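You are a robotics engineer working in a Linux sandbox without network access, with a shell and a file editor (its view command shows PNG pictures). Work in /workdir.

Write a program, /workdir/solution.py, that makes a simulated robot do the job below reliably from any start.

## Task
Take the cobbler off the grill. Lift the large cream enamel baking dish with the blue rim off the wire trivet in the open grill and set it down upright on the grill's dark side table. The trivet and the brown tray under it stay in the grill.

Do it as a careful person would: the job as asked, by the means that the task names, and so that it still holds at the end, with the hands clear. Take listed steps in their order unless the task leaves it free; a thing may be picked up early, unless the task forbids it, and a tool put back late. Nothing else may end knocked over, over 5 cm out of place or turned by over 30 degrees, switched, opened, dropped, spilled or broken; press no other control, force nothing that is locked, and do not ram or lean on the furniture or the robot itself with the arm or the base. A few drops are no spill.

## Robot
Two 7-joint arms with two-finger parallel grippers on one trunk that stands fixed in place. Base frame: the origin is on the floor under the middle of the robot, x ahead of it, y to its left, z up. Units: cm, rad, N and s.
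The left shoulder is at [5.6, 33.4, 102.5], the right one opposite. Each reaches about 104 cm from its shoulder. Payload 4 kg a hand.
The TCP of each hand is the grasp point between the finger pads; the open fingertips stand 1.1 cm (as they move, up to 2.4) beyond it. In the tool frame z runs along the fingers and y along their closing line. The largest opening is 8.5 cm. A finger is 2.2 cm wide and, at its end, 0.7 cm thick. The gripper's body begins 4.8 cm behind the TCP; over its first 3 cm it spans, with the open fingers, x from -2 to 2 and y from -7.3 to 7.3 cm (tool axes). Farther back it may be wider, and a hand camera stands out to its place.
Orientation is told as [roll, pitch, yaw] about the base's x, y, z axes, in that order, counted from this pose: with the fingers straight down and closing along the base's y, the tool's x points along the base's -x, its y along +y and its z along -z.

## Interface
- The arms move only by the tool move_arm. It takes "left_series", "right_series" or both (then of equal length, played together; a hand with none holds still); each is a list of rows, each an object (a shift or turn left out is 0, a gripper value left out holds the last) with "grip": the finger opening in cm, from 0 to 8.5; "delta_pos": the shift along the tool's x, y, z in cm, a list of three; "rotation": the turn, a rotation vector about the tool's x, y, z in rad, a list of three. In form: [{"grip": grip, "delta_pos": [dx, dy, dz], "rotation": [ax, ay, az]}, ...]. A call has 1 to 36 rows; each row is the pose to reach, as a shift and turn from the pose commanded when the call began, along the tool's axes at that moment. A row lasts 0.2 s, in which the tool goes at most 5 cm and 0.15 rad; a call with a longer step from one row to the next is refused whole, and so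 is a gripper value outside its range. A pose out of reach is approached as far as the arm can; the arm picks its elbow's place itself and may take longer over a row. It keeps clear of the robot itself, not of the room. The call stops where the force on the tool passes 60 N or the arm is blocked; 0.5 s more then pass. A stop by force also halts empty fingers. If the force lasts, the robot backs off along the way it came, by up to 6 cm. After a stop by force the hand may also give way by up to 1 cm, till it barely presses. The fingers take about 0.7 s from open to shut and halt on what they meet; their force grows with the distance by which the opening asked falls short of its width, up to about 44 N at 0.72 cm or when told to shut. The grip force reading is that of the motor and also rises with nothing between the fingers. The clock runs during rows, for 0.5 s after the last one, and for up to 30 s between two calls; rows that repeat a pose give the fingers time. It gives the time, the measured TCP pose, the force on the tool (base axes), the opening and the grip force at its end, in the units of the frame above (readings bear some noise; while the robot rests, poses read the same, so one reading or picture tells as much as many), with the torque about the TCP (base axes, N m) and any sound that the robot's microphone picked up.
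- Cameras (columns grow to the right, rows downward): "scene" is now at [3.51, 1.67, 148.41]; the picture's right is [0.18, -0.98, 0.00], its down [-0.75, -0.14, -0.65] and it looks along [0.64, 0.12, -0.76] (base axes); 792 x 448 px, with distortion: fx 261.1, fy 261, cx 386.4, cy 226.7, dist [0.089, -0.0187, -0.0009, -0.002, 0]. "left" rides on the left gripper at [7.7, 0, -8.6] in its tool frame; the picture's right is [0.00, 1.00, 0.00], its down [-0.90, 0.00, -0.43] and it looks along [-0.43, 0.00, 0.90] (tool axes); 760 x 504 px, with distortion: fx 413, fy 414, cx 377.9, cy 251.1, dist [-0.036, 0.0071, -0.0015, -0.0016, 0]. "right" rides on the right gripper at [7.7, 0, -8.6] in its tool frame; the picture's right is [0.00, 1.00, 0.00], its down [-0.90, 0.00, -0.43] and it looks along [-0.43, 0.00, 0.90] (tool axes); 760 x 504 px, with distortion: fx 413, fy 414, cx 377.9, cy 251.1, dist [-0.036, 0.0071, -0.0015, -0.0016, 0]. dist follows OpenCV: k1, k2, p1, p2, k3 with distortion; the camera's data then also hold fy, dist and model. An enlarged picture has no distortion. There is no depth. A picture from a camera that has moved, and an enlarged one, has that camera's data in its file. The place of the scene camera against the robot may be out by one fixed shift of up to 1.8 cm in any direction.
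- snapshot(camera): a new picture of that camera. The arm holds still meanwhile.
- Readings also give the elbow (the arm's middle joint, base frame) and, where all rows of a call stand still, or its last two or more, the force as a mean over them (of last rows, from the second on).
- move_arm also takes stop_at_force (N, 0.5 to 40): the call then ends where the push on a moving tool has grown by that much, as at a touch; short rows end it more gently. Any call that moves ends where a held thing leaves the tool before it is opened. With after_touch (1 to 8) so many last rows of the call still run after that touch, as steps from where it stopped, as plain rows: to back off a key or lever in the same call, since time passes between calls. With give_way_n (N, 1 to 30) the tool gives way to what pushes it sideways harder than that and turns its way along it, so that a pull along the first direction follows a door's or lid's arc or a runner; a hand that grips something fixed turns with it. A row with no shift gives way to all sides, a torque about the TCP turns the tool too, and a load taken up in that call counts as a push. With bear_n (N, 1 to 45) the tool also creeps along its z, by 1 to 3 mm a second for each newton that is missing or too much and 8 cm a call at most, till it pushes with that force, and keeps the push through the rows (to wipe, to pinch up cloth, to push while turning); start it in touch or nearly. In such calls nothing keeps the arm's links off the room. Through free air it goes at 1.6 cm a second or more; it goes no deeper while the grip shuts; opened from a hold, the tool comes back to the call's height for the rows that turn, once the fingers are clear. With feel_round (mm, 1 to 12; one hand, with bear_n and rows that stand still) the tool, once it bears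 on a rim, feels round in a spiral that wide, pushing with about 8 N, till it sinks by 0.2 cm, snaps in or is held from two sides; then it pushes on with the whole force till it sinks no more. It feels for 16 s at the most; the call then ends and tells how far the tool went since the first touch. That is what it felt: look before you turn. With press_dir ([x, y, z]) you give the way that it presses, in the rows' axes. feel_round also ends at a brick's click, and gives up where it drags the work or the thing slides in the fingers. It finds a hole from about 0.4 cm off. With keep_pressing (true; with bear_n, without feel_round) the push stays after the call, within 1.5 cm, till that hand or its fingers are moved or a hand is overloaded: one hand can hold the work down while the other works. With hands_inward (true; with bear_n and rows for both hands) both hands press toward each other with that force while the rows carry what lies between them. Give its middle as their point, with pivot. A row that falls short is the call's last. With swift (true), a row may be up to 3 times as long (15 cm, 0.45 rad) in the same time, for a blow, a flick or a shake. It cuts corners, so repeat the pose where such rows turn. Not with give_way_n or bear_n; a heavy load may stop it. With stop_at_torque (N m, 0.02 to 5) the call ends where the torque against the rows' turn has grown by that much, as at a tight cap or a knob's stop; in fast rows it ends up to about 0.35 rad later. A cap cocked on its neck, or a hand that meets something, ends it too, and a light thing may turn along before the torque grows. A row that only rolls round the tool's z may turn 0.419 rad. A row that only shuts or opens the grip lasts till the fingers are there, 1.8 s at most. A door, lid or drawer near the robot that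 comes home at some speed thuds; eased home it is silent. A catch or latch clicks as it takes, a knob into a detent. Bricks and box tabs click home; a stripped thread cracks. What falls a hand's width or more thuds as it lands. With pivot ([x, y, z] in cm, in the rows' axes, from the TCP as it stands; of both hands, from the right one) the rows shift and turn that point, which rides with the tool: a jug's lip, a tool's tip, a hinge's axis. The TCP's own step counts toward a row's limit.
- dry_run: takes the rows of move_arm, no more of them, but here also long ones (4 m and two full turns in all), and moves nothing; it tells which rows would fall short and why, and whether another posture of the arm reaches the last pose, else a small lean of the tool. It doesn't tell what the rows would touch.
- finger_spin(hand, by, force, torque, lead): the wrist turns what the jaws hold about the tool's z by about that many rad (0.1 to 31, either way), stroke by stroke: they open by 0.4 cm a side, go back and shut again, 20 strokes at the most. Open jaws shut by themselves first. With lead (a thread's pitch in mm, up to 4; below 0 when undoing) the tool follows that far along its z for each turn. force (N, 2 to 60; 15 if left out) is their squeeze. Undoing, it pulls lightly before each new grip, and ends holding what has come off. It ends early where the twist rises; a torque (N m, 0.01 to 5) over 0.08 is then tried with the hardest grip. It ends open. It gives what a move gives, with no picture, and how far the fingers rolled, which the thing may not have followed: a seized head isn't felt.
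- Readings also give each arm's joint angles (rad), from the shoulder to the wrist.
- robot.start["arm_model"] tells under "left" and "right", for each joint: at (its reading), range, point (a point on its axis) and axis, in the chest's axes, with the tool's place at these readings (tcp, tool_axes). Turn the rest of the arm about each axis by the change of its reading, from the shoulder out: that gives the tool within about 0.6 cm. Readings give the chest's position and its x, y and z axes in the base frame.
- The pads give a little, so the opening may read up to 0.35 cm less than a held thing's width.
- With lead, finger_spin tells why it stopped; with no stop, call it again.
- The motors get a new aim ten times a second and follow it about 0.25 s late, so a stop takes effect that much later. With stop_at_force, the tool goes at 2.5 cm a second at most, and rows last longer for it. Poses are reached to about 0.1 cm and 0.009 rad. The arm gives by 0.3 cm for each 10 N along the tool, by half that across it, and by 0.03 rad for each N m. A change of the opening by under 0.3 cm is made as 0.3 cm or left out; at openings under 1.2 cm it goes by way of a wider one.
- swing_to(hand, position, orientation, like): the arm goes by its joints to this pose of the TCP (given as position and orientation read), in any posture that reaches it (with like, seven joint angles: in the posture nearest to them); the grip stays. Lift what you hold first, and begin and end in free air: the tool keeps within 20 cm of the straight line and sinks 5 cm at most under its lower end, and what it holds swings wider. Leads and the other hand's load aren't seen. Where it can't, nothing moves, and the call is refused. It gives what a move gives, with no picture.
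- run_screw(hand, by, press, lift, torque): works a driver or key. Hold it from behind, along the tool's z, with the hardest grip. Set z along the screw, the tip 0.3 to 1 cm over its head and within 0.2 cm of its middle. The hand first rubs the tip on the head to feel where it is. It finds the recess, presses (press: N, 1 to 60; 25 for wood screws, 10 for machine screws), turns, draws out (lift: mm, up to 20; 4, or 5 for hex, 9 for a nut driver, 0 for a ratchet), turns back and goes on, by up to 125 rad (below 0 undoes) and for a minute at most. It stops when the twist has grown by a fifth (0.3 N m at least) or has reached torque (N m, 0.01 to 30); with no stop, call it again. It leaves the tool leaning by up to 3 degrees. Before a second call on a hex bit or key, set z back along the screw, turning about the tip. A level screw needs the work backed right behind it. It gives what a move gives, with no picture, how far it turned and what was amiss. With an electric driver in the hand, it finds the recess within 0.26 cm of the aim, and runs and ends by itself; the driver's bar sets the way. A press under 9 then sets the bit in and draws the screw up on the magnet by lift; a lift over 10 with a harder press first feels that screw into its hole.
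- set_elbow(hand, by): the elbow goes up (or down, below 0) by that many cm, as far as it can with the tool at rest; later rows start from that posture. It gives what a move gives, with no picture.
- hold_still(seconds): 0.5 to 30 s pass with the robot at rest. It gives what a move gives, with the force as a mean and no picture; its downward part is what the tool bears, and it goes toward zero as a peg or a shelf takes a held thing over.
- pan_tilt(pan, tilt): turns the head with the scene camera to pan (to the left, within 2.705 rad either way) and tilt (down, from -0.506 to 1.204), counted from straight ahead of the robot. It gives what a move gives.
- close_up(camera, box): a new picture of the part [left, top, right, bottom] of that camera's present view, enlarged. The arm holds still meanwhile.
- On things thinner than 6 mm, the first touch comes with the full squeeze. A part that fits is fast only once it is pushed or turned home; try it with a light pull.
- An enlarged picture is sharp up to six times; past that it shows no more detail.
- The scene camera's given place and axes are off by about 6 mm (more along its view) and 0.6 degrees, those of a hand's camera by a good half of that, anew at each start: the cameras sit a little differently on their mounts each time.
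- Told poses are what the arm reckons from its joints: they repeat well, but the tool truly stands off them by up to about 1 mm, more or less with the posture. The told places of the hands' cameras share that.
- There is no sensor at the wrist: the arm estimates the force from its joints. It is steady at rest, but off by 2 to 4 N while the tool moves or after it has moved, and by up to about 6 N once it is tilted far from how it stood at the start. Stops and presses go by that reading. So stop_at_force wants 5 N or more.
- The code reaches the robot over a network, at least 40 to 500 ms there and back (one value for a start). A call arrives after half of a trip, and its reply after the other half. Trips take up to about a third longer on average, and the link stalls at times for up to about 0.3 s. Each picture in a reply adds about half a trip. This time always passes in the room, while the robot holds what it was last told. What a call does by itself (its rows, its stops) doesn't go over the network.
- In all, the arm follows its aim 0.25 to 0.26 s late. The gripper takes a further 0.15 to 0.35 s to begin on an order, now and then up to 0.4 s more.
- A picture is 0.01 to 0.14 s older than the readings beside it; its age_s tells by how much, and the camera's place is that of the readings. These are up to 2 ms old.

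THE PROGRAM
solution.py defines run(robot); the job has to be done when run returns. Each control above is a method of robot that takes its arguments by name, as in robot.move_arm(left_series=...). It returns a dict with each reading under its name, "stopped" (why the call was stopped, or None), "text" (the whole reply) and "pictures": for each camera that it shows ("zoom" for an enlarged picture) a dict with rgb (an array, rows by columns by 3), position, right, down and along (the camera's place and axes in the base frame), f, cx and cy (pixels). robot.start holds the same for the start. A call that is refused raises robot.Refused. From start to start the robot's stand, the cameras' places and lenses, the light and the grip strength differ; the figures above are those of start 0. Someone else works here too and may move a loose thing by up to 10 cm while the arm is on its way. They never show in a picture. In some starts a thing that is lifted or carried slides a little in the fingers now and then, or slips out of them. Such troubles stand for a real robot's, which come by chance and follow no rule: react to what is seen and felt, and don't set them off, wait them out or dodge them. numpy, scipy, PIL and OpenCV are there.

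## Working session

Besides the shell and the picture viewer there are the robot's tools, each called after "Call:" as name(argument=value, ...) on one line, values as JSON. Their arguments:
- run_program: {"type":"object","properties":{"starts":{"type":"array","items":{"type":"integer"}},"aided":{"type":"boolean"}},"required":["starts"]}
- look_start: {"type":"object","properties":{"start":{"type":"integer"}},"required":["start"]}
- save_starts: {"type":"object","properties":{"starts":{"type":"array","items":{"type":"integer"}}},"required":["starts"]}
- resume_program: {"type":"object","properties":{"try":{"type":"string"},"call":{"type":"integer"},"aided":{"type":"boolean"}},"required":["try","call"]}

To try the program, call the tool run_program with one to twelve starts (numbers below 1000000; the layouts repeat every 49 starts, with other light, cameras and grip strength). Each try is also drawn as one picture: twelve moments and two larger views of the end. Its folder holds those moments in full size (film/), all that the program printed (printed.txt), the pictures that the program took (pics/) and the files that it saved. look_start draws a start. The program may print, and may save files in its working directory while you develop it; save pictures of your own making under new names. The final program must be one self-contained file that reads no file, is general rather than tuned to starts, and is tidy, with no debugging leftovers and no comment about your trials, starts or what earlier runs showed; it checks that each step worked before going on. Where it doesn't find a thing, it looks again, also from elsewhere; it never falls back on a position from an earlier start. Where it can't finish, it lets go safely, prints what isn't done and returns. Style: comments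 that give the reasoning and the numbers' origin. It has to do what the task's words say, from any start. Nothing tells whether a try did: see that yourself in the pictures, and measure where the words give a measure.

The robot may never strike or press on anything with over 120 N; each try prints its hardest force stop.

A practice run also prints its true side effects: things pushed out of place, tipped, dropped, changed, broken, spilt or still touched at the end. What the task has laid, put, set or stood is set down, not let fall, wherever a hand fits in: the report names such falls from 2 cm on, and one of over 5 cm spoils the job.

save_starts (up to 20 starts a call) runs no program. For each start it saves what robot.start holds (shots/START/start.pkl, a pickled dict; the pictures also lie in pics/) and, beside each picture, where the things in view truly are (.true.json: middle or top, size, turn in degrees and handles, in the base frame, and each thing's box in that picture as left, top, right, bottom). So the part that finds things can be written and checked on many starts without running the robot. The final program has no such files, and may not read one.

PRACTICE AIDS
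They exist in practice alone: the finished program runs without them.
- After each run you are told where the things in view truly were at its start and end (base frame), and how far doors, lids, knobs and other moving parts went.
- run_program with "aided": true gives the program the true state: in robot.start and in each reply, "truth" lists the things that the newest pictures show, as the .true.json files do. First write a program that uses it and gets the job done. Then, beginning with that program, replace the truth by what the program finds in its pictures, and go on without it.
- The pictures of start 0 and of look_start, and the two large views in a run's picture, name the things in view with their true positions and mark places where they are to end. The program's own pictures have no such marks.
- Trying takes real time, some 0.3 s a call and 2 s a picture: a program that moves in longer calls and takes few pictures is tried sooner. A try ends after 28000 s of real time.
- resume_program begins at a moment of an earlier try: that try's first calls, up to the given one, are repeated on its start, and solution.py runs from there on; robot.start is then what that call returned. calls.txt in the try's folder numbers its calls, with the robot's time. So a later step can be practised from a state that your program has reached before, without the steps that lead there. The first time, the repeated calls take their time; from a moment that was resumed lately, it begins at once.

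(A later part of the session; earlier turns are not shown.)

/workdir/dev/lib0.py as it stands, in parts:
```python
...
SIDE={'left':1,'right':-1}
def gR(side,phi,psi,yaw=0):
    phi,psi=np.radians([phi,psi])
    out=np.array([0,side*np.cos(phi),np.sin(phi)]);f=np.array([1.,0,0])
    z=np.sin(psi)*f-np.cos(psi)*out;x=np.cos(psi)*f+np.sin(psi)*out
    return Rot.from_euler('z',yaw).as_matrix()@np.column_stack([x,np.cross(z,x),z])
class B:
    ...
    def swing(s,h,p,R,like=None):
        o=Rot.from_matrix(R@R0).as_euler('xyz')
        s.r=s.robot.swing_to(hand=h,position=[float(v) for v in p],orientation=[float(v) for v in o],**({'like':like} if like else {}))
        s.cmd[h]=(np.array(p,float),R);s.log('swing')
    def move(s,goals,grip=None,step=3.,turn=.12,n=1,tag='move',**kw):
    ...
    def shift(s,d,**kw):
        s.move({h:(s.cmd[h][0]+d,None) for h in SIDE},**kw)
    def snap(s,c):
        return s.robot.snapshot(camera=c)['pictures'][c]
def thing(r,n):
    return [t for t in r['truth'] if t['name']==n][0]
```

Call:
run_program(starts=[0], aided=true)

```text
start 0: the program ran to its end; ended at 31 s after 23 calls; force stops 0; side effects: none; picture: runs/005_start0/film.png
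truly, at the start (base frame, cm): large enamel baking dish middle [75.5, 32.8, 96.1], turned -90.0 degrees; grill side table top [75.0, -26.0, 88.5], turned -90.0 degrees; main burner knob middle [48.6, -4.4, 84.8], turned to 0.0 degrees (shut 0.0, open 160.0); side table bolt middle [54.6, -19.1, 83.2], slid to -0.0 (shut 0.0, open 8.6); igniter button middle [50.0, 65.0, 81.2], slid to -0.0 (shut 0.0, open 0.6); middle burner knob middle [48.3, 2.1, 79.5], turned to 0.0 degrees (shut 0.0, open 160.0); folding side table middle [75.2, -26.1, 86.4], turned to 0.2 degrees (shut 88.0, open 0.0)
truly, at the end (base frame, cm): large enamel baking dish middle [75.5, 32.8, 96.1], turned -90.0 degrees; grill side table top [75.0, -26.0, 88.5], turned -90.0 degrees; cast-iron grate middle [75.5, 13.6, 88.2], turned -90.0 degrees; cast-iron grate middle [75.5, 52.0, 88.2], turned -90.0 degrees; roasting trivet middle [75.5, 32.8, 90.9], turned -90.0 degrees; heat-shield tray middle [75.5, 32.8, 89.6], turned -90.0 degrees; igniter button middle [50.0, 65.0, 81.2], slid to -0.0 (shut 0.0, open 0.6); main burner knob middle [48.6, -4.4, 84.8], turned to 0.0 degrees (shut 0.0, open 160.0); middle burner knob middle [48.3, 2.1, 79.5], turned to 0.0 degrees (shut 0.0, open 160.0); grease drawer middle [63.6, 32.8, 67.5], slid to 0.0 (shut 0.0, open 24.0); side table bolt middle [54.6, -19.1, 83.2], slid to -0.0 (shut 0.0, open 8.6); folding side table middle [75.2, -26.1, 86.4], turned to 0.2 degrees (shut 88.0, open 0.0)
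truly, parts that move: main burner knob turns from 0 (shut) to 160 (open) degrees: 0 at the start, 0 to 0 on the way, 0 at the end; side table bolt slides from 0 (shut) to 86 (open) mm: -0 at the start, -0 to -0 on the way, -0 at the end; igniter button slides from 0 (shut) to 6 (open) mm: -0 at the start, -0 to -0 on the way, -0 at the end; middle burner knob turns from 0 (shut) to 160 (open) degrees: 0 at the start, 0 to 0 on the way, 0 at the end; folding side table turns from 88 (shut) to 0 (open) degrees: 0.2 at the start, 0.2 to 0.2 on the way, 0.2 at the end; grease drawer slides from 0 (shut) to 240 (open) mm: 0 at the start, 0 to 0 on the way, 0 at the end
68  0.67]
   dish [75.5, 32.8, 96.1] -90.0 0
== swing 20.6 stopped None []
   left [ 62.76  64.77 116.3 ] err [-0.02 -0.02  0.01] [0.004 0.004 0.005] F [-1.2, -1.1, 0.0] [0.06, 0.0, 0.13] w 8.51 0.1 q [-1.01  1.   -0.77  0.37 -0.29  1.76  0.27]
   right [ 61.   -13.97 106.52] err [0.   0.03 0.02] [-0.005  0.    -0.002] F [-0.5, -1.7, -0.9] [-0.05, -0.13, -0.01] w 8.51 0.0 q [ 0.03  0.3   0.02  1.86 -1.25  0.68  0.67]
   dish [75.5, 32.8, 96.1] -90.0 0
== move 22.4 stopped None []
   left [ 62.76  64.76 116.32] err [-0.02 -0.03  0.03] [0.004 0.004 0.005] F [-0.7, -0.6, 0.1] [0.0, 0.08, 0.05] w 8.51 0.2 q [-1.01  1.   -0.77  0.37 -0.29  1.76  0.27]
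   right [ 62.84   0.75 116.27] err [ 0.06 -0.06 -0.02] [-0.003  0.001 -0.001] F [1.1, -2.5, -0.4] [0.31, -0.31, 0.18] w 8.51 0.1 q [ 0.42  0.3   0.09  1.51 -0.79  0.61 -0.09]
   dish [75.5, 32.8, 96.1] -90.0 0
== move 24.5 stopped None []
   left [ 68.04  58.77 107.28] err [-0.04 -0.03 -0.02] [0.002 0.003 0.003] F [-0.4, -0.9, 0.7] [-0.09, 0.18, 0.08] w 8.51 0.1 q [-1.02  0.99 -0.81  0.79 -0.26  1.36  0.35]
   right [ 68.07   6.85 107.3 ] err [-0.01  0.05  0.  ] [-0.001  0.001  0.002] F [-1.2, -1.1, -1.3] [0.06, -0.27, 0.01] w 8.51 0.2 q [ 0.43  0.54 -0.01  1.45 -0.9   0.42  0.03]
   dish [75.5, 32.8, 96.1] -90.0 0
== move 26.1 stopped None []
   left [ 72.38  54.04 102.56] err [0.06 0.04 0.06] [ 0.002 -0.002  0.   ] F [-0.9, 0.5, 1.0] [-0.14, 0.13, -0.17] w 8.51 0.1 q [-0.94  1.02 -0.8   0.88 -0.26  1.19  0.37]
   right [ 72.31  11.61 102.56] err [-0.01  0.01  0.06] [-0.001  0.003  0.002] F [0.6, -0.5, -0.5] [0.19, -0.15, -0.01] w 8.51 0.2 q [ 0.48  0.72  0.    1.28 -0.89  0.39 -0.  ]
   dish [75.5, 32.8, 96.1] -90.0 0
== move 28.2 stopped None []
   left [ 72.34  54.06 102.52] err [0.02 0.06 0.02] [ 0.002 -0.002  0.   ] F [-0.8, -0.4, 0.3] [-0.08, 0.11, -0.1] w 2.97 0.0 q [-0.94  1.02 -0.8   0.88 -0.26  1.19  0.37]
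   right [ 72.34  11.63 102.51] err [0.02 0.03 0.01] [-0.  0.  0.] F [1.0, 0.0, -1.3] [0.14, -0.15, 0.0] w 2.97 0.1 q [ 0.48  0.72  0.    1.28 -0.89  0.38 -0.  ]
   dish [75.5, 32.8, 96.1] -90.0 0
== move 30.2 stopped None []
   left [ 73.87  52.27 100.76] err [-0.04  0.07  0.06] [ 0.002 -0.002  0.   ] F [0.5, -1.5, -1.0] [-0.16, -0.01, -0.05] w 2.97 0.0 q [-0.91  1.04 -0.79  0.9  -0.26  1.14  0.37]
   right [ 73.92  13.42 100.67] err [ 0.01  0.02 -0.03] [-0.  0.  0.] F [-0.1, -2.5, -0.1] [-0.13, -0.32, 0.17] w 2.97 0.1 q [ 0.5   0.79  0.02  1.2  -0.88  0.38 -0.03]
   dish [75.5, 32.8, 96.1] -90.0 0
```

```bash
cd /workdir; head -c 1800 runs/005_start0/printed.txt; cat runs/005_start0/calls.txt | tr '\n' ';'; ls runs/005_start0/pics/*.png; cat > dev/mont.py <<'E'
import sys,cv2,numpy as np
out,cols,w=sys.argv[1],int(sys.argv[2]),int(sys.argv[3])
ims=[]
for f in sys.argv[4:]:
    i=cv2.imread(f);h=int(w*504/760);s=min(w/i.shape[1],h/i.shape[0]);i=cv2.resize(i,None,fx=s,fy=s,interpolation=cv2.INTER_AREA)
    c=np.zeros((h,w,3),np.uint8);c[:min(h,i.shape[0]),:min(w,i.shape[1])]=i[:h,:w];cv2.putText(c,f.replace('runs/','').replace('/pics','')[:-4],(2,12),0,.45,(0,0,255));ims.append(c)
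while len(ims)%cols: ims.append(ims[0]*0)
cv2.imwrite(out,np.vstack([np.hstack(ims[i:i+cols]) for i in range(0,len(ims),cols)]))
E
python3 dev/mont.py dev/a.png 3 640 $(ls runs/005_start0/pics/*.png | tail -n +4)
```

```text
== swing 7.3 stopped None []
   left [ 30.14  58.13 110.65] err [0. 0. 0.] [0. 0. 0.] F [1.0, 1.4, 0.5] [-0.17, 0.12, 0.03] w 8.51 0.1 q [-0.85  0.09 -0.04  1.57  0.    1.48 -2.34]
   right [ 60.98 -38.02 120.48] err [-0.02 -0.02 -0.02] [ 0.001 -0.001 -0.001] F [-0.7, 1.6, 0.8] [-0.45, -0.26, -0.17] w 8.51 0.1 q [-0.07  0.4   0.47  0.99 -0.64  1.61  0.35]
   dish [75.5, 32.8, 96.1] -90.0 0
== move 9.7 stopped None []
   left [ 30.13  58.13 110.65] err [-0.01  0.    0.  ] [0. 0. 0.] F [1.2, 0.8, 0.2] [-0.17, 0.21, 0.04] w 8.51 0.0 q [-0.85  0.09 -0.04  1.57  0.    1.48 -2.34]
   right [ 61.   -14.01 120.53] err [ 0.   -0.01  0.03] [-0.001 -0.004 -0.002] F [1.3, -0.5, -1.0] [-0.21, -0.02, 0.05] w 8.51 0.1 q [ 0.64  0.46  0.5   0.84 -0.13  1.54 -0.25]
   dish [75.5, 32.8, 96.1] -90.0 0
== move 12.1 stopped None []
   left [ 30.14  58.14 110.64] err [ 0.    0.01 -0.01] [-0.001  0.     0.   ] F [2.8, 0.5, 0.3] [-0.1, 0.42, -0.01] w 8.51 0.1 q [-0.85  0.09 -0.04  1.57  0.    1.48 -2.34]
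   right [ 60.98 -14.02 106.62] err [-0.02 -0.02  0.12] [-0.004 -0.    -0.003] F [0.6, -1.7, 0.7] [-0.08, -0.05, 0.06] w 8.51 0.1 q [ 0.03  0.3   0.02  1.86 -1.25  0.68  0.67]
   dish [75.5, 32.8, 96.1] -90.0 0
== swing 20.6 stopped None []
   left [ 62.76  64.77 116.3 ] err [-0.02 -0.02  0.01] [0.004 0.004 0.005] F [-1.2, -1.1, 0.0] [0.06, 0.0, 0.13] w 8.51 0.1 q [-1.01  1.   -0.77  0.37 -0.29  1.76  0.27]
   right [ 61.   -13.97 106.52] err [0.   0.03 0.02] [-0.005  0.    -0.002] F [-0.5, -1.7, -0.9] [-0.05, -0.13, -0.01] w 8.51 0.0 q [ 0.03  0.3   0.02  1.86 -1.25  0.68  0.67]
   dish [75.5, 32.8, 96.1] -90.0 0
== move 22.4 stopped None []
   left [ 62.76  64.76 116.32] err [-0.02 -0.03  0.03] [0.004 0.004 0.005] F [-0.7, -0.6, 0.1] [0.0, 0.08, 0.05] w 8.51 0.2 q [-1.01  1.   -0.77  0.37 -01 7.3 s swing_to;2 7.4 s snapshot;3 9.7 s move_arm;4 9.8 s snapshot;5 12.1 s move_arm;6 12.2 s snapshot;7 20.6 s swing_to;8 22.4 s move_arm;9 22.5 s snapshot;10 22.7 s snapshot;11 24.5 s move_arm;12 24.6 s snapshot;13 24.8 s snapshot;14 26.1 s move_arm;15 26.3 s snapshot;16 26.5 s snapshot;17 28.2 s move_arm;18 28.4 s snapshot;19 28.6 s snapshot;20 30.2 s move_arm;21 30.4 s snapshot;22 30.6 s snapshot;23 30.8 s snapshot;runs/005_start0/pics/000_left.png
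runs/005_start0/pics/000_right.png
runs/005_start0/pics/000_scene.png
runs/005_start0/pics/003_right.png
runs/005_start0/pics/005_right.png
runs/005_start0/pics/007_right.png
runs/005_start0/pics/011_left.png
runs/005_start0/pics/012_right.png
runs/005_start0/pics/014_left.png
runs/005_start0/pics/015_right.png
runs/005_start0/pics/018_left.png
runs/005_start0/pics/019_right.png
runs/005_start0/pics/021_left.png
runs/005_start0/pics/022_right.png
runs/005_start0/pics/024_left.png
runs/005_start0/pics/025_right.png
runs/005_start0/pics/026_scene.png
```

View /workdir/dev/a.png

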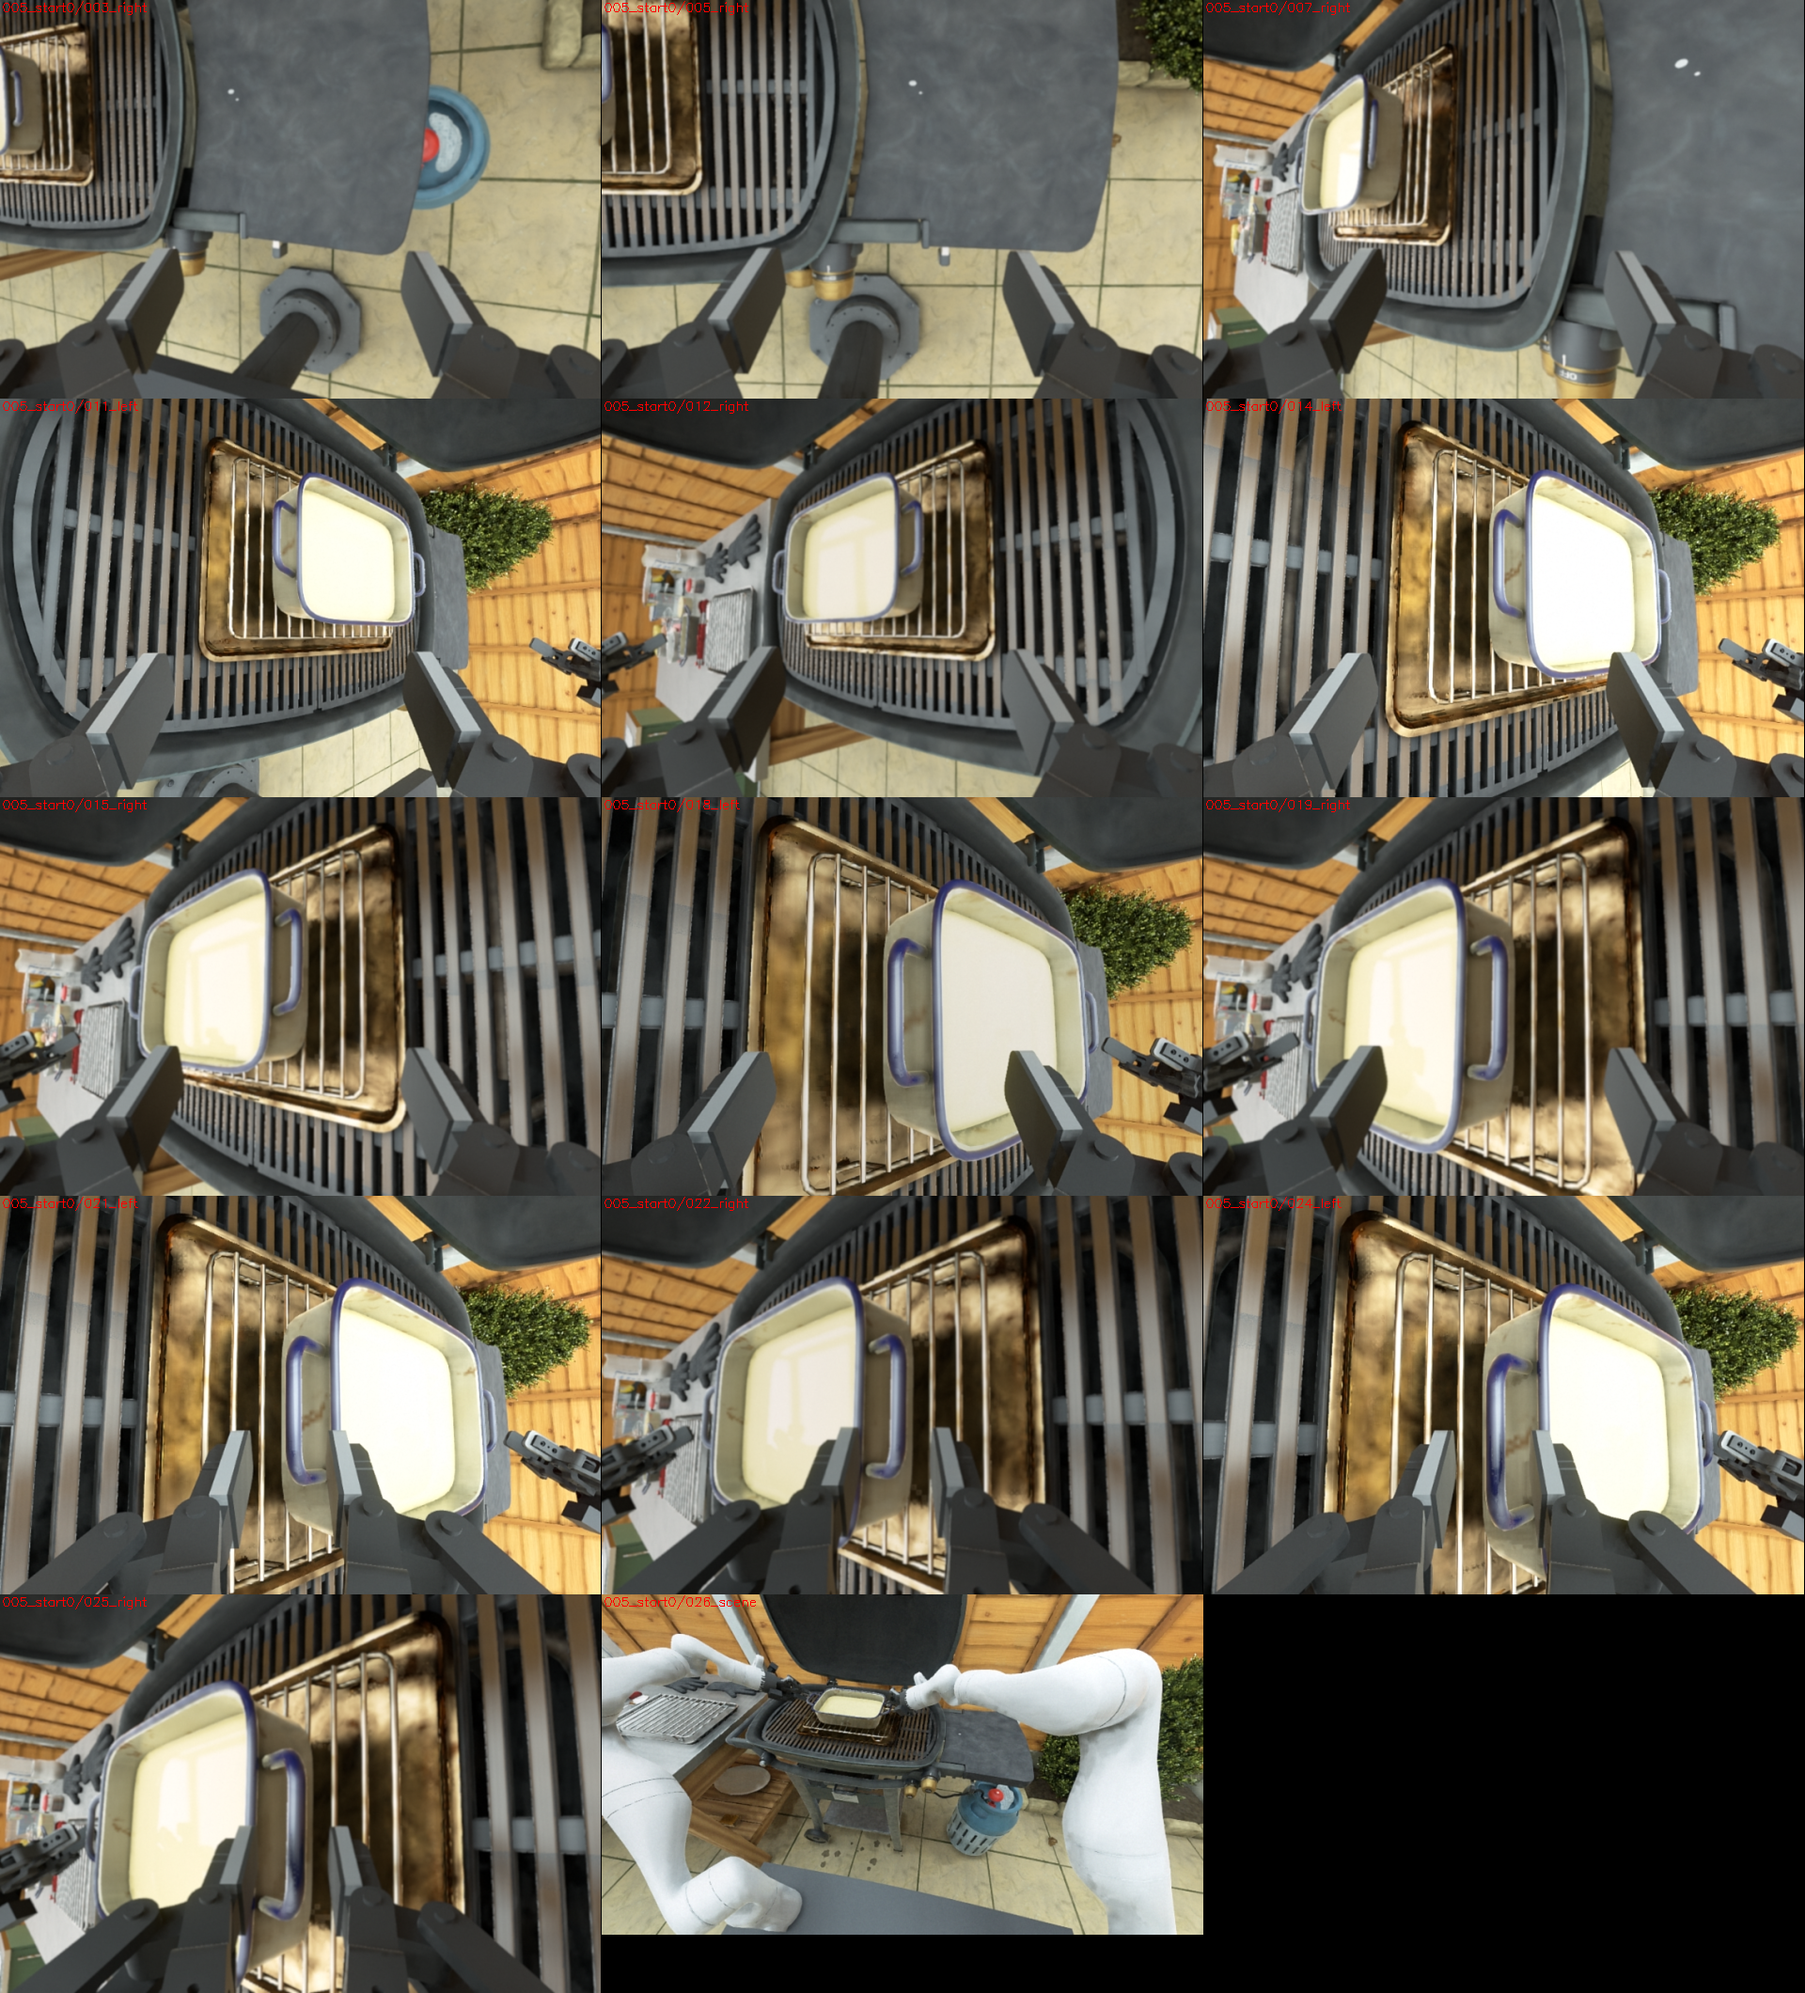

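```bash
cd /workdir; cat dev/lib0.py > solution.py; cat >> solution.py <<'E'
def run(robot):
    b=B(robot)
    d=thing(robot.start,'large enamel baking dish');T=np.array(thing(robot.start,'grill side table')['top'])
    c=np.array(d['centre'])
    G={h:gR(SIDE[h],45,32) for h in SIDE}
    H={h:np.array([c[0],c[1]+SIDE[h]*17.6,98.9]) for h in SIDE}
    b.swing('right',T+[-30,-12,33],gR(-1,80,48),like=[-.3,.2,0,1.5,-.3,.8,.4])
    b.snap('right')
    b.move({'right':(T+[-28,14,33],gR(-1,100,48))})
    b.snap('right')
    b.move({'right':(H['right']-14*G['right'][:,2]+[0,0,3],G['right'])})
    b.swing('left',H['left']-14*G['left'][:,2]+[0,0,5],G['left'],like=[-.7,.8,0,1.2,-1,1.2,.7])
    b.move({h:(H[h]-12*G[h][:,2],None) for h in SIDE})
    for h in SIDE:
        b.snap(h)
        robot.close_up(camera=h,box=[200,80,560,330])
    b.move({h:(H[h]-6*G[h][:,2],None) for h in SIDE},grip=3.0,n=5)
    b.move({h:(H[h]-.6*G[h][:,2],None) for h in SIDE},step=.6,stop_at_force=10)
    b.snap('left');b.snap('right')
    b.move({h:(None,None) for h in SIDE},grip=0.,n=5,tag='shut')
    b.snap('left');b.snap('right')
    b.shift([0,0,1],step=.3,tag='lift')
    b.shift([0,0,2],step=.5,tag='lift')
    b.snap('left');b.snap('right');b.snap('scene')
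    D=np.r_[T[:2]-c[:2],0]
    for i in range(4):
        b.shift(D/4,step=1.5,tag='carry')
    b.snap('left');b.snap('right');b.snap('scene')
    b.shift([0,0,-5],step=1,tag='lower')
    b.shift([0,0,-4],step=.2,tag='touch',stop_at_force=6)
    b.snap('left');b.snap('right')
    b.move({h:(None,None) for h in SIDE},grip=3.,n=5,tag='open')
    b.move({h:(b.cmd[h][0]-10*G[h][:,2],None) for h in SIDE},step=1)
    b.snap('left');b.snap('right');b.snap('scene')
E
```

```text
(no output)
```

Call:
run_program(starts=[0], aided=true)

```text
start 0: the program ran to its end; ended at 54 s after 39 calls; force stops 0; side effects: cobbler dish is still touched; picture: runs/006_start0/film.png
truly, at the start (base frame, cm): large enamel baking dish middle [75.5, 32.8, 96.1], turned -90.0 degrees; grill side table top [75.0, -26.0, 88.5], turned -90.0 degrees; main burner knob middle [48.6, -4.4, 84.8], turned to 0.0 degrees (shut 0.0, open 160.0); side table bolt middle [54.6, -19.1, 83.2], slid to -0.0 (shut 0.0, open 8.6); igniter button middle [50.0, 65.0, 81.2], slid to -0.0 (shut 0.0, open 0.6); middle burner knob middle [48.3, 2.1, 79.5], turned to 0.0 degrees (shut 0.0, open 160.0); folding side table middle [75.2, -26.1, 86.4], turned to 0.2 degrees (shut 88.0, open 0.0)
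truly, at the end (base frame, cm): large enamel baking dish middle [75.2, -22.4, 92.3], turned -91.0 degrees; folding side table middle [75.2, -26.1, 86.4], turned to 0.2 degrees (shut 88.0, open 0.0); cast-iron grate middle [75.5, 13.6, 88.2], turned -90.0 degrees; main burner knob middle [48.6, -4.4, 84.8], turned to 0.0 degrees (shut 0.0, open 160.0); side table bolt middle [54.6, -19.1, 83.2], slid to 0.0 (shut 0.0, open 8.6); middle burner knob middle [48.3, 2.1, 79.5], turned to 0.0 degrees (shut 0.0, open 160.0); roasting trivet middle [75.5, 32.8, 90.9], turned -90.0 degrees; heat-shield tray middle [75.5, 32.8, 89.6], turned -90.0 degrees; gas hose middle [64.8, -17.8, 61.3]; gas regulator middle [70.5, -41.3, 53.7], turned -90.0 degrees
truly, parts that move: main burner knob turns from 0 (shut) to 160 (open) degrees: 0 at the start, 0 to 0 on the way, 0 at the end; side table bolt slides from 0 (shut) to 86 (open) mm: -0 at the start, -0 to -0 on the way, 0 at the end; igniter button slides from 0 (shut) to 6 (open) mm: -0 at the start, -0 to -0 on the way, -0 at the end; middle burner knob turns from 0 (shut) to 160 (open) degrees: 0 at the start, 0 to 0 on the way, 0 at the end; folding side table turns from 88 (shut) to 0 (open) degrees: 0.2 at the start, 0.2 to 0.2 on the way, 0.2 at the end; grease drawer slides from 0 (shut) to 240 (open) mm: 0 at the start, 0 to 0 on the way, 0 at the end; grill lid turns from 0 (shut) to 88 (open) degrees: 88 at the start, 88 to 88 on the way, 88 at the end
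0.08, -0.07, 0.06] w 0.81 44.4 q [-3.01 -0.83 -2.26  1.34 -1.58  1.44  0.76]
   dish [75.3, -11.5, 98.8] -90.0 1
== carry 45.9 stopped None []
   left [ 74.93  -2.93 102.07] err [ 0.25  5.11 -0.19] [ 0.009 -0.    -0.004] F [-1.3, 9.0, -8.5] [-0.11, 0.28, -0.4] w 0.84 43.7 q [ 0.21  0.71 -0.2   1.32 -0.82  0.41  0.11]
   right [ 74.58 -39.15 102.33] err [-0.1   4.81  0.07] [ 0.003  0.004 -0.013] F [-1.0, -11.1, -7.3] [-0.05, -0.11, 0.12] w 0.81 44.2 q [-3.07 -1.25 -1.47  1.2  -2.25  2.05  0.58]
   dish [75.2, -21.3, 98.8] -91.0 1
== lower 48.2 stopped None []
   left [74.94 -3.34 98.36] err [0.26 4.7  1.1 ] [-0.001 -0.013  0.   ] F [-2.0, 6.0, 3.4] [0.01, 0.3, -0.21] w 0.84 43.8 q [ 0.15  0.78 -0.33  1.37 -0.87  0.28  0.24]
   right [ 74.48 -39.56  97.61] err [-0.2   4.4   0.35] [-0.003 -0.003 -0.017] F [-1.3, -11.1, -6.2] [0.11, -0.17, 0.03] w 0.81 43.5 q [-3.06 -1.25 -1.62  1.27 -2.14  1.96  0.73]
   dish [75.2, -21.6, 94.6] -91.0 0
== touch 49.7 stopped stopped in row 4 (left hand): the force on the tool changed by as much as was asked; the commanded pose now lies on the row's line, as far along as the tool got ["stopped in row 4 (left hand): the force on the tool changed by as much as was asked; the commanded pose now lies on the row's line, as far along as the tool got"]
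   left [74.96 -3.46 98.41] err [0.28 4.58 5.15] [-0.006 -0.016  0.004] F [0.1, -0.1, -6.9] [-0.06, 0.23, 0.01] w 0.84 43.7 q [ 0.14  0.78 -0.34  1.38 -0.88  0.27  0.25]
   right [ 74.57 -39.65  97.17] err [-0.11  4.31  3.91] [-0.005 -0.    -0.016] F [-1.8, -2.9, -9.1] [-0.14, -0.04, 0.0] w 0.81 43.8 q [-3.07 -1.22 -1.69  1.27 -2.07  1.91  0.76]
   dish [75.3, -21.7, 94.4] -91.0 1
== open 52.4 stopped None []
   left [74.97 -3.45 98.39] err [ 0.01  0.01 -0.02] [ 0.002  0.001 -0.001] F [1.3, -1.4, 1.5] [0.16, 0.3, 0.02] w 2.97 0.1 q [ 0.14  0.78 -0.34  1.38 -0.88  0.27  0.25]
   right [ 74.55 -40.02  97.16] err [-0.02 -0.37 -0.01] [-0.003 -0.002 -0.01 ] F [0.9, -7.9, -5.6] [-0.05, 0.16, 0.0] w 3.11 4.0 q [-3.07 -1.22 -1.69  1.27 -2.07  1.91  0.77]
   dish [75.2, -22.4, 92.3] -91.0 1
== move 53.2 stopped None []
   left [74.46 -2.85 98.95] err [ 4.8  -5.39 -5.46] [ 0.002  0.001 -0.001] F [0.3, -1.8, 0.2] [0.09, 0.0, -0.01] w 2.97 0.1 q [ 0.13  0.76 -0.35  1.4  -0.88  0.27  0.26]
   right [ 74.35 -40.01  97.34] err [ 5.08  5.64 -5.83] [-0.002 -0.002 -0.013] F [1.8, -7.6, -7.4] [0.05, -0.05, 0.02] w 3.11 4.1 q [-3.06 -1.34 -1.47  1.28 -2.3   2.05  0.66]
   dish [75.2, -22.4, 92.3] -91.0 1
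```

```bash
cd /workdir; head -n 60 runs/006_start0/printed.txt | cut -c1-200; python3 dev/mont.py dev/a.png 4 480 $(ls runs/006_start0/pics/*.png | tail -n +4)
```

```text
== swing 6.3 stopped None []
   left [ 30.14  58.13 110.64] err [ 0.    0.   -0.01] [0. 0. 0.] F [0.7, 0.8, 0.6] [-0.2, 0.15, 0.06] w 8.51 0.1 q [-0.85  0.09 -0.04  1.57  0.    1.48 -2.34]
   right [ 45.01 -38.02 121.46] err [ 0.01 -0.02 -0.04] [-0.005  0.004  0.002] F [1.6, -1.1, -1.0] [-0.05, -0.04, 0.08] w 8.51 0.1 q [-0.56 -0.32 -0.04  1.9  -0.63  0.93  0.66]
   dish [75.5, 32.8, 96.1] -90.0 0
== move 9.0 stopped None []
   left [ 30.14  58.11 110.66] err [ 0.   -0.02  0.01] [ 0.    -0.002  0.   ] F [0.2, 0.8, 0.6] [-0.12, 0.05, 0.12] w 8.51 0.0 q [-0.85  0.08 -0.04  1.58  0.    1.48 -2.34]
   right [ 47.02 -12.01 121.5 ] err [ 0.02 -0.01  0.  ] [-0.002 -0.003 -0.006] F [2.0, -1.8, -2.2] [-0.28, -0.08, 0.09] w 8.51 0.1 q [-1.07 -0.62 -1.13  1.65 -0.32  0.93 -0.08]
   dish [75.5, 32.8, 96.1] -90.0 0
== move 12.2 stopped None []
   left [ 30.14  58.12 110.65] err [ 0.   -0.01  0.  ] [0. 0. 0.] F [0.1, 0.3, 0.7] [-0.02, 0.04, 0.16] w 8.51 0.1 q [-0.85  0.09 -0.04  1.57  0.    1.48 -2.34]
   right [ 68.11   6.74 110.3 ] err [ 0.03 -0.06  0.  ] [ 0.001 -0.     0.002] F [0.6, -1.5, 0.4] [-0.16, -0.13, 0.08] w 8.51 0.1 q [-2.25 -0.65 -2.24  1.37 -1.41  0.88  0.2 ]
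   dish [75.5, 32.8, 96.1] -90.0 0
== swing 21.0 stopped None []
   left [ 68.09  58.76 112.31] err [ 0.01 -0.04  0.01] [-0.004  0.001 -0.001] F [-0.2, -0.9, -0.5] [-0.11, 0.12, 0.03] w 8.51 0.0 q [-0.85  0.89 -0.26  0.64 -0.72  1.58  0.42]
   right [ 68.09   6.75 110.28] err [ 0.01 -0.05 -0.02] [ 0.001 -0.     0.002] F [0.5, -2.2, -0.7] [0.03, -0.2, 0.06] w 8.51 0.0 q [-2.25 -0.65 -2.24  1.37 -1.41  0.88  0.21]
   dish [75.5, 32.8, 96.1] -90.0 0
== move 22.3 stopped None []
   left [ 69.16  57.59 106.17] err [ 0.02 -0.01  0.07] [-0.006 -0.     0.   ] F [0.8, -0.5, -0.4] [-0.28, 0.24, -0.17] w 8.51 0.0 q [-0.83  0.9  -0.23  0.82 -0.76  1.44  0.56]
   right [ 69.11   7.99 106.08] err [-0.03 -0.01 -0.02] [ 0.001 -0.    -0.   ] F [-0.7, -2.0, 0.9] [0.1, -0.48, 0.06] w 8.51 0.0 q [-2.28 -0.71 -2.3   1.4  -1.5   0.83  0.3 ]
   dish [75.5, 32.8, 96.1] -90.0 0
== move 25.2 stopped None []
   left [ 72.35  54.02 102.46] err [ 0.03  0.02 -0.04] [-0.005  0.002  0.   ] F [-0.3, -0.7, 0.1] [-0.24, 0.15, 0.12] w 2.97 0.0 q [-0.76  0.93 -0.24  0.89 -0.77  1.32  0.58]
   right [ 72.37  11.58 102.46] err [ 0.05 -0.02 -0.04] [-0.002  0.002  0.002] F [0.2, 0.4, -1.6] [0.02, -0.26, -0.16] w 2.97 0.0 q [-2.3  -0.84 -2.32  1.26 -1.54  0.81  0.25]
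   dish [75.5, 32.8, 96.1] -90.0 0
== move 28.1 stopped None []
   left [75.21 50.74 99.24] err [ 0.03 -0.02 -0.02] [-0.005  0.002  0.   ] F [0.2, -0.8, 0.9] [-0.03, 0.23, 0.17] w 2.97 0.1 q [-0.7   0.96 -0.24  0.92 -0.78  1.22  0.59]
   right [75.19 14.8  99.19] err [ 0.01 -0.04 -0.07] [-0.002  0.002  0.002] F [-0.5, 0.5, -0.8] [-0.21, -0.43, -0.19] w 2.97 0.0 q [-2.34 -0.96 -2.35  1.12 -1.55  0.77  0.18]
   dish [75.5, 32.8, 96.1] -90.0 0
== shut 30.8 stopped None []
   left [75.21 50.68 99.35] err [ 0.03 -0.08  0.09] [-0.006 -0.    -0.001] F [-0.3, -2.5, 3.5] [-0.08, 0.5, -0.05] w 0.81 44.1 q [-0.7   0.96 -0.24  0.92 -0.78  1.22  0.59]
   right [75.16 14.83 99.23] err [-0.02 -0.01 -0.03] [-0.002  0.002  0.002] F [-0.3, 0.4, 0.0] [-0.19, -0.34, -0.1] w 0.81 43.9 q [-2.33 -0.96 -2.35  1.12 -1.55  0.77  0.18]
   dish [75.5, 32.8, 96.1] -90.0 0
== lift 32.6 stopped None []
   left [75.26 50.74 99.89] err [ 0.08 -0.02 -0.37] [-0.005  0.008 -0.001] F [0.0, -1.2, -8.1] [-0.04, 0.14, -0.07] w 0.81 43.8 q [-0.7   0.96 -0.24  0.9  -0.77  1.24  0.57]
   right [75.24 14.91 99.82] err [ 0.06  0.07 -0.44] [-0.004  0.007  0.002] F [-1.0, 0.3, -9.9] [0.04, -0.25, -0.21] w 0.81 43.4 q [-2.33 -0.95 -2.34  1.1  -1.53  0.79  0.15]
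   dish [75.6, 32.8, 96.6] -90.0 0
== lift 34.0 stopped None []
   left [ 75.19  50.71 102.08] err [ 0.01 -0.05 -0.18] [-0.004  0.006 -0.001] F [-0.3, -2.5, -9.5] [-0.09, 0.06, -0.12] w 0.81 43.7 q [-0.69  0.94 -0.24  0.87 -0.76  1.27  0.53]
   right [ 75.18  14.89 101.99] err [-0.    0.05 -0.27] [-0.003  0.006  0.002] F [0.1, -0.4, -10.3] [-0.03, -0.19, 0.21] w 0.81 43.7 q [-2.33 -0.93 -2.31  1.07 -1.5   0.82  0.09]
   dish [75.5, 32.8, 98.8] -90.0 0
== carry 38.3 stopped None []
   left [ 75.14  36.03 102.22] err [ 0.08 -0.03 -0.04] [-0.004  0.001 -0.002] F [0.7, -1.8, -7.4] [-0.05, 0.16, -0.17] w 0.81 43.6 q [-0.55  0.76 -0.3   1.24 -0.83  0.96  0.56]
   right [ 75.11   0.2  102.24] err [ 0.05  0.06 -0.02] [-0.006  0.005  0.002] F [1.0, -1.3, -10.5] [0.0, -0.16, 0.31] w 0.81 43.3 q [-2.5  -0.8  -2.34  1.33 -1.57  0.95  0.44]
   dish [75.5, 18.1, 99.0] -90.0 0
== carry 40.9 stopped None []
   left [ 74.94  21.52 102.21] err [ 0.01  0.16 -0.05] [ 0.004 -0.    -0.001] F [1.1, 1.8, -9.2] [0.02, 0.14, -0.22] w 0.84 44.6 q [-0.33  0.68 -0.34  1.42 -0.88  0.68  0.49]
   right [ 74.89 -14.69 102.28] err [-0.04 -0.13  0.02] [ 0.     0.003 -0.003] F [1.4, -2.3, -9.6] [-0.05, -0.1, 0.43] w 0.81 43.0 q [-2.74 -0.76 -2.32  1.43 -1.58  1.17  0.65]
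   dish [75.4, 3.2, 98.8] -90.0 1
== carry 43.5 stopped None []
   left [ 74.88   6.85 102.12] err [ 0.07  0.19 -0.14] [ 0.004 -0.     0.001] F [0.0, 1.5, -9.1] [-0.01, 0.15, 0.12] w 0.84 43.5 q [-0.04  0.68 -0.31  1.42 -0.88  0.47  0.31]
   right [ 74.8  -29.38 102.3 ] err [-0.01 -0.12  0.04] [ 0.002  0.005 -0.002] F [-0.4, -2.3, -9.3] [-0.08, -0.07, 0.06] w 0.81 44.4 q [-3.01 -0.83 -2.26  1.34 -1.58  1.44  0.76]
   dish [75.3, -11.5, 98.8] -90.0 1
== carry 45.9 stopped None []
   left [ 74.93  -2.93 102.07] err [ 0.25  5.11 -0.19] [ 0.009 -0.    -0.004] F [-1.3, 9.0, -8.5] [-0.11, 0.28, -0.4] w 0.84 43.7 q [ 0.21  0.71 -0.2   1.32 -0.82  0.41  0.11]
   right [ 74.58 -39.15 102.33] err [-0.1   4.81  0.07] [ 0.003  0.004 -0.013] F [-1.0, -11.1, -7.3] [-0.05, -0.11, 0.12] w 0.81 44.2 q [-3.07 -1.25 -1.47  1.2  -2.25  2.05  0.58]
   dish [75.2, -21.3, 98.8] -91.0 1
== lower 48.2 stopped None []
   left [74.94 -3.34 98.36] err [0.26 4.7  1.1 ] [-0.001 -0.013  0.   ] F [-2.0, 6.0, 3.4] [0.01, 0.3, -0.21] w 0.84 43.8 q [ 0.15  0.78 -0.33  1.37 -0.87  0.28  0.24]
   right [ 74.48 -39.56  97.61] err [-0.2   4.4   0.35] [-0.003 -0.003 -0.017] F [-1.3, -11.1, -6.2] [0.11, -0.17, 0.03] w 0.81 43.5 q [-3.06 -1.25 -1.62  1.27 -2.14  1.96  0.73]
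   dish [75.2, -21.6, 94.6] -91.0 0
```

View /workdir/dev/a.png

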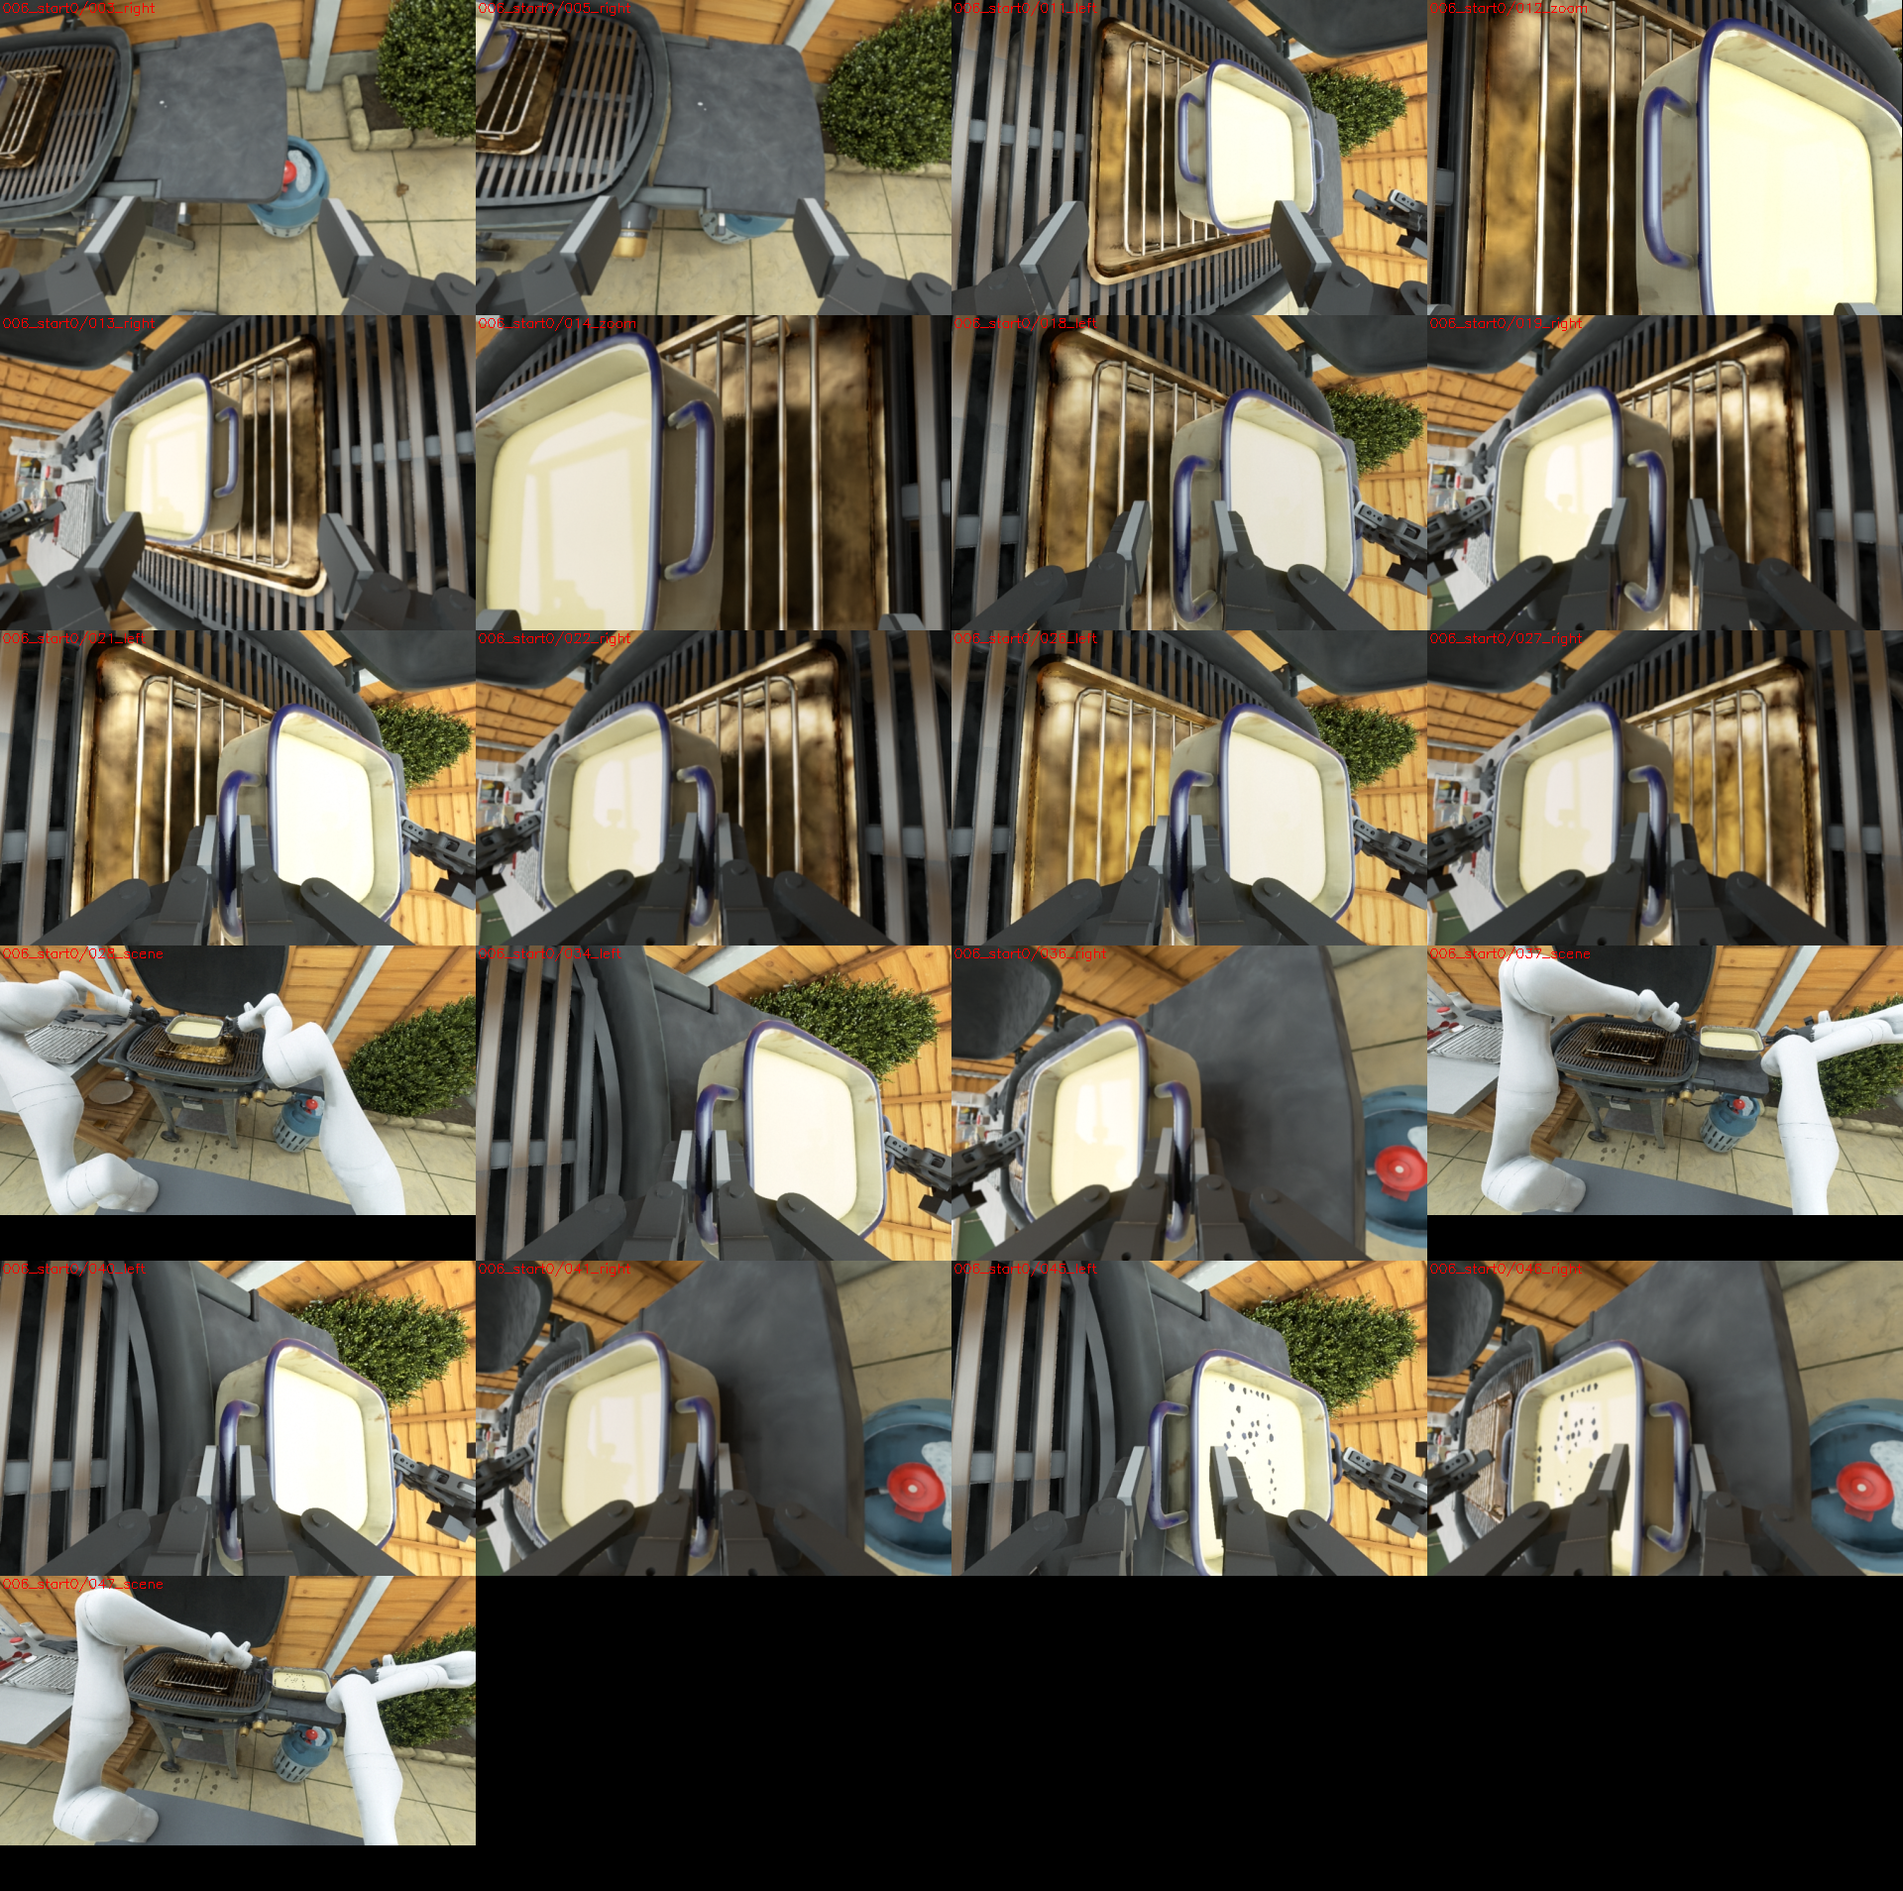

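```bash
cd /workdir; python3 - <<'E'
import cv2,numpy as np
a=cv2.imread('runs/006_start0/pics/045_left.png')[120:460,300:640];b=cv2.imread('runs/006_start0/pics/046_right.png')[120:460,100:440]
cv2.imwrite('dev/a.png',cv2.resize(np.hstack([a,b]),None,fx=2.2,fy=2.2,interpolation=cv2.INTER_CUBIC))
E
```

```text
(no output)
```

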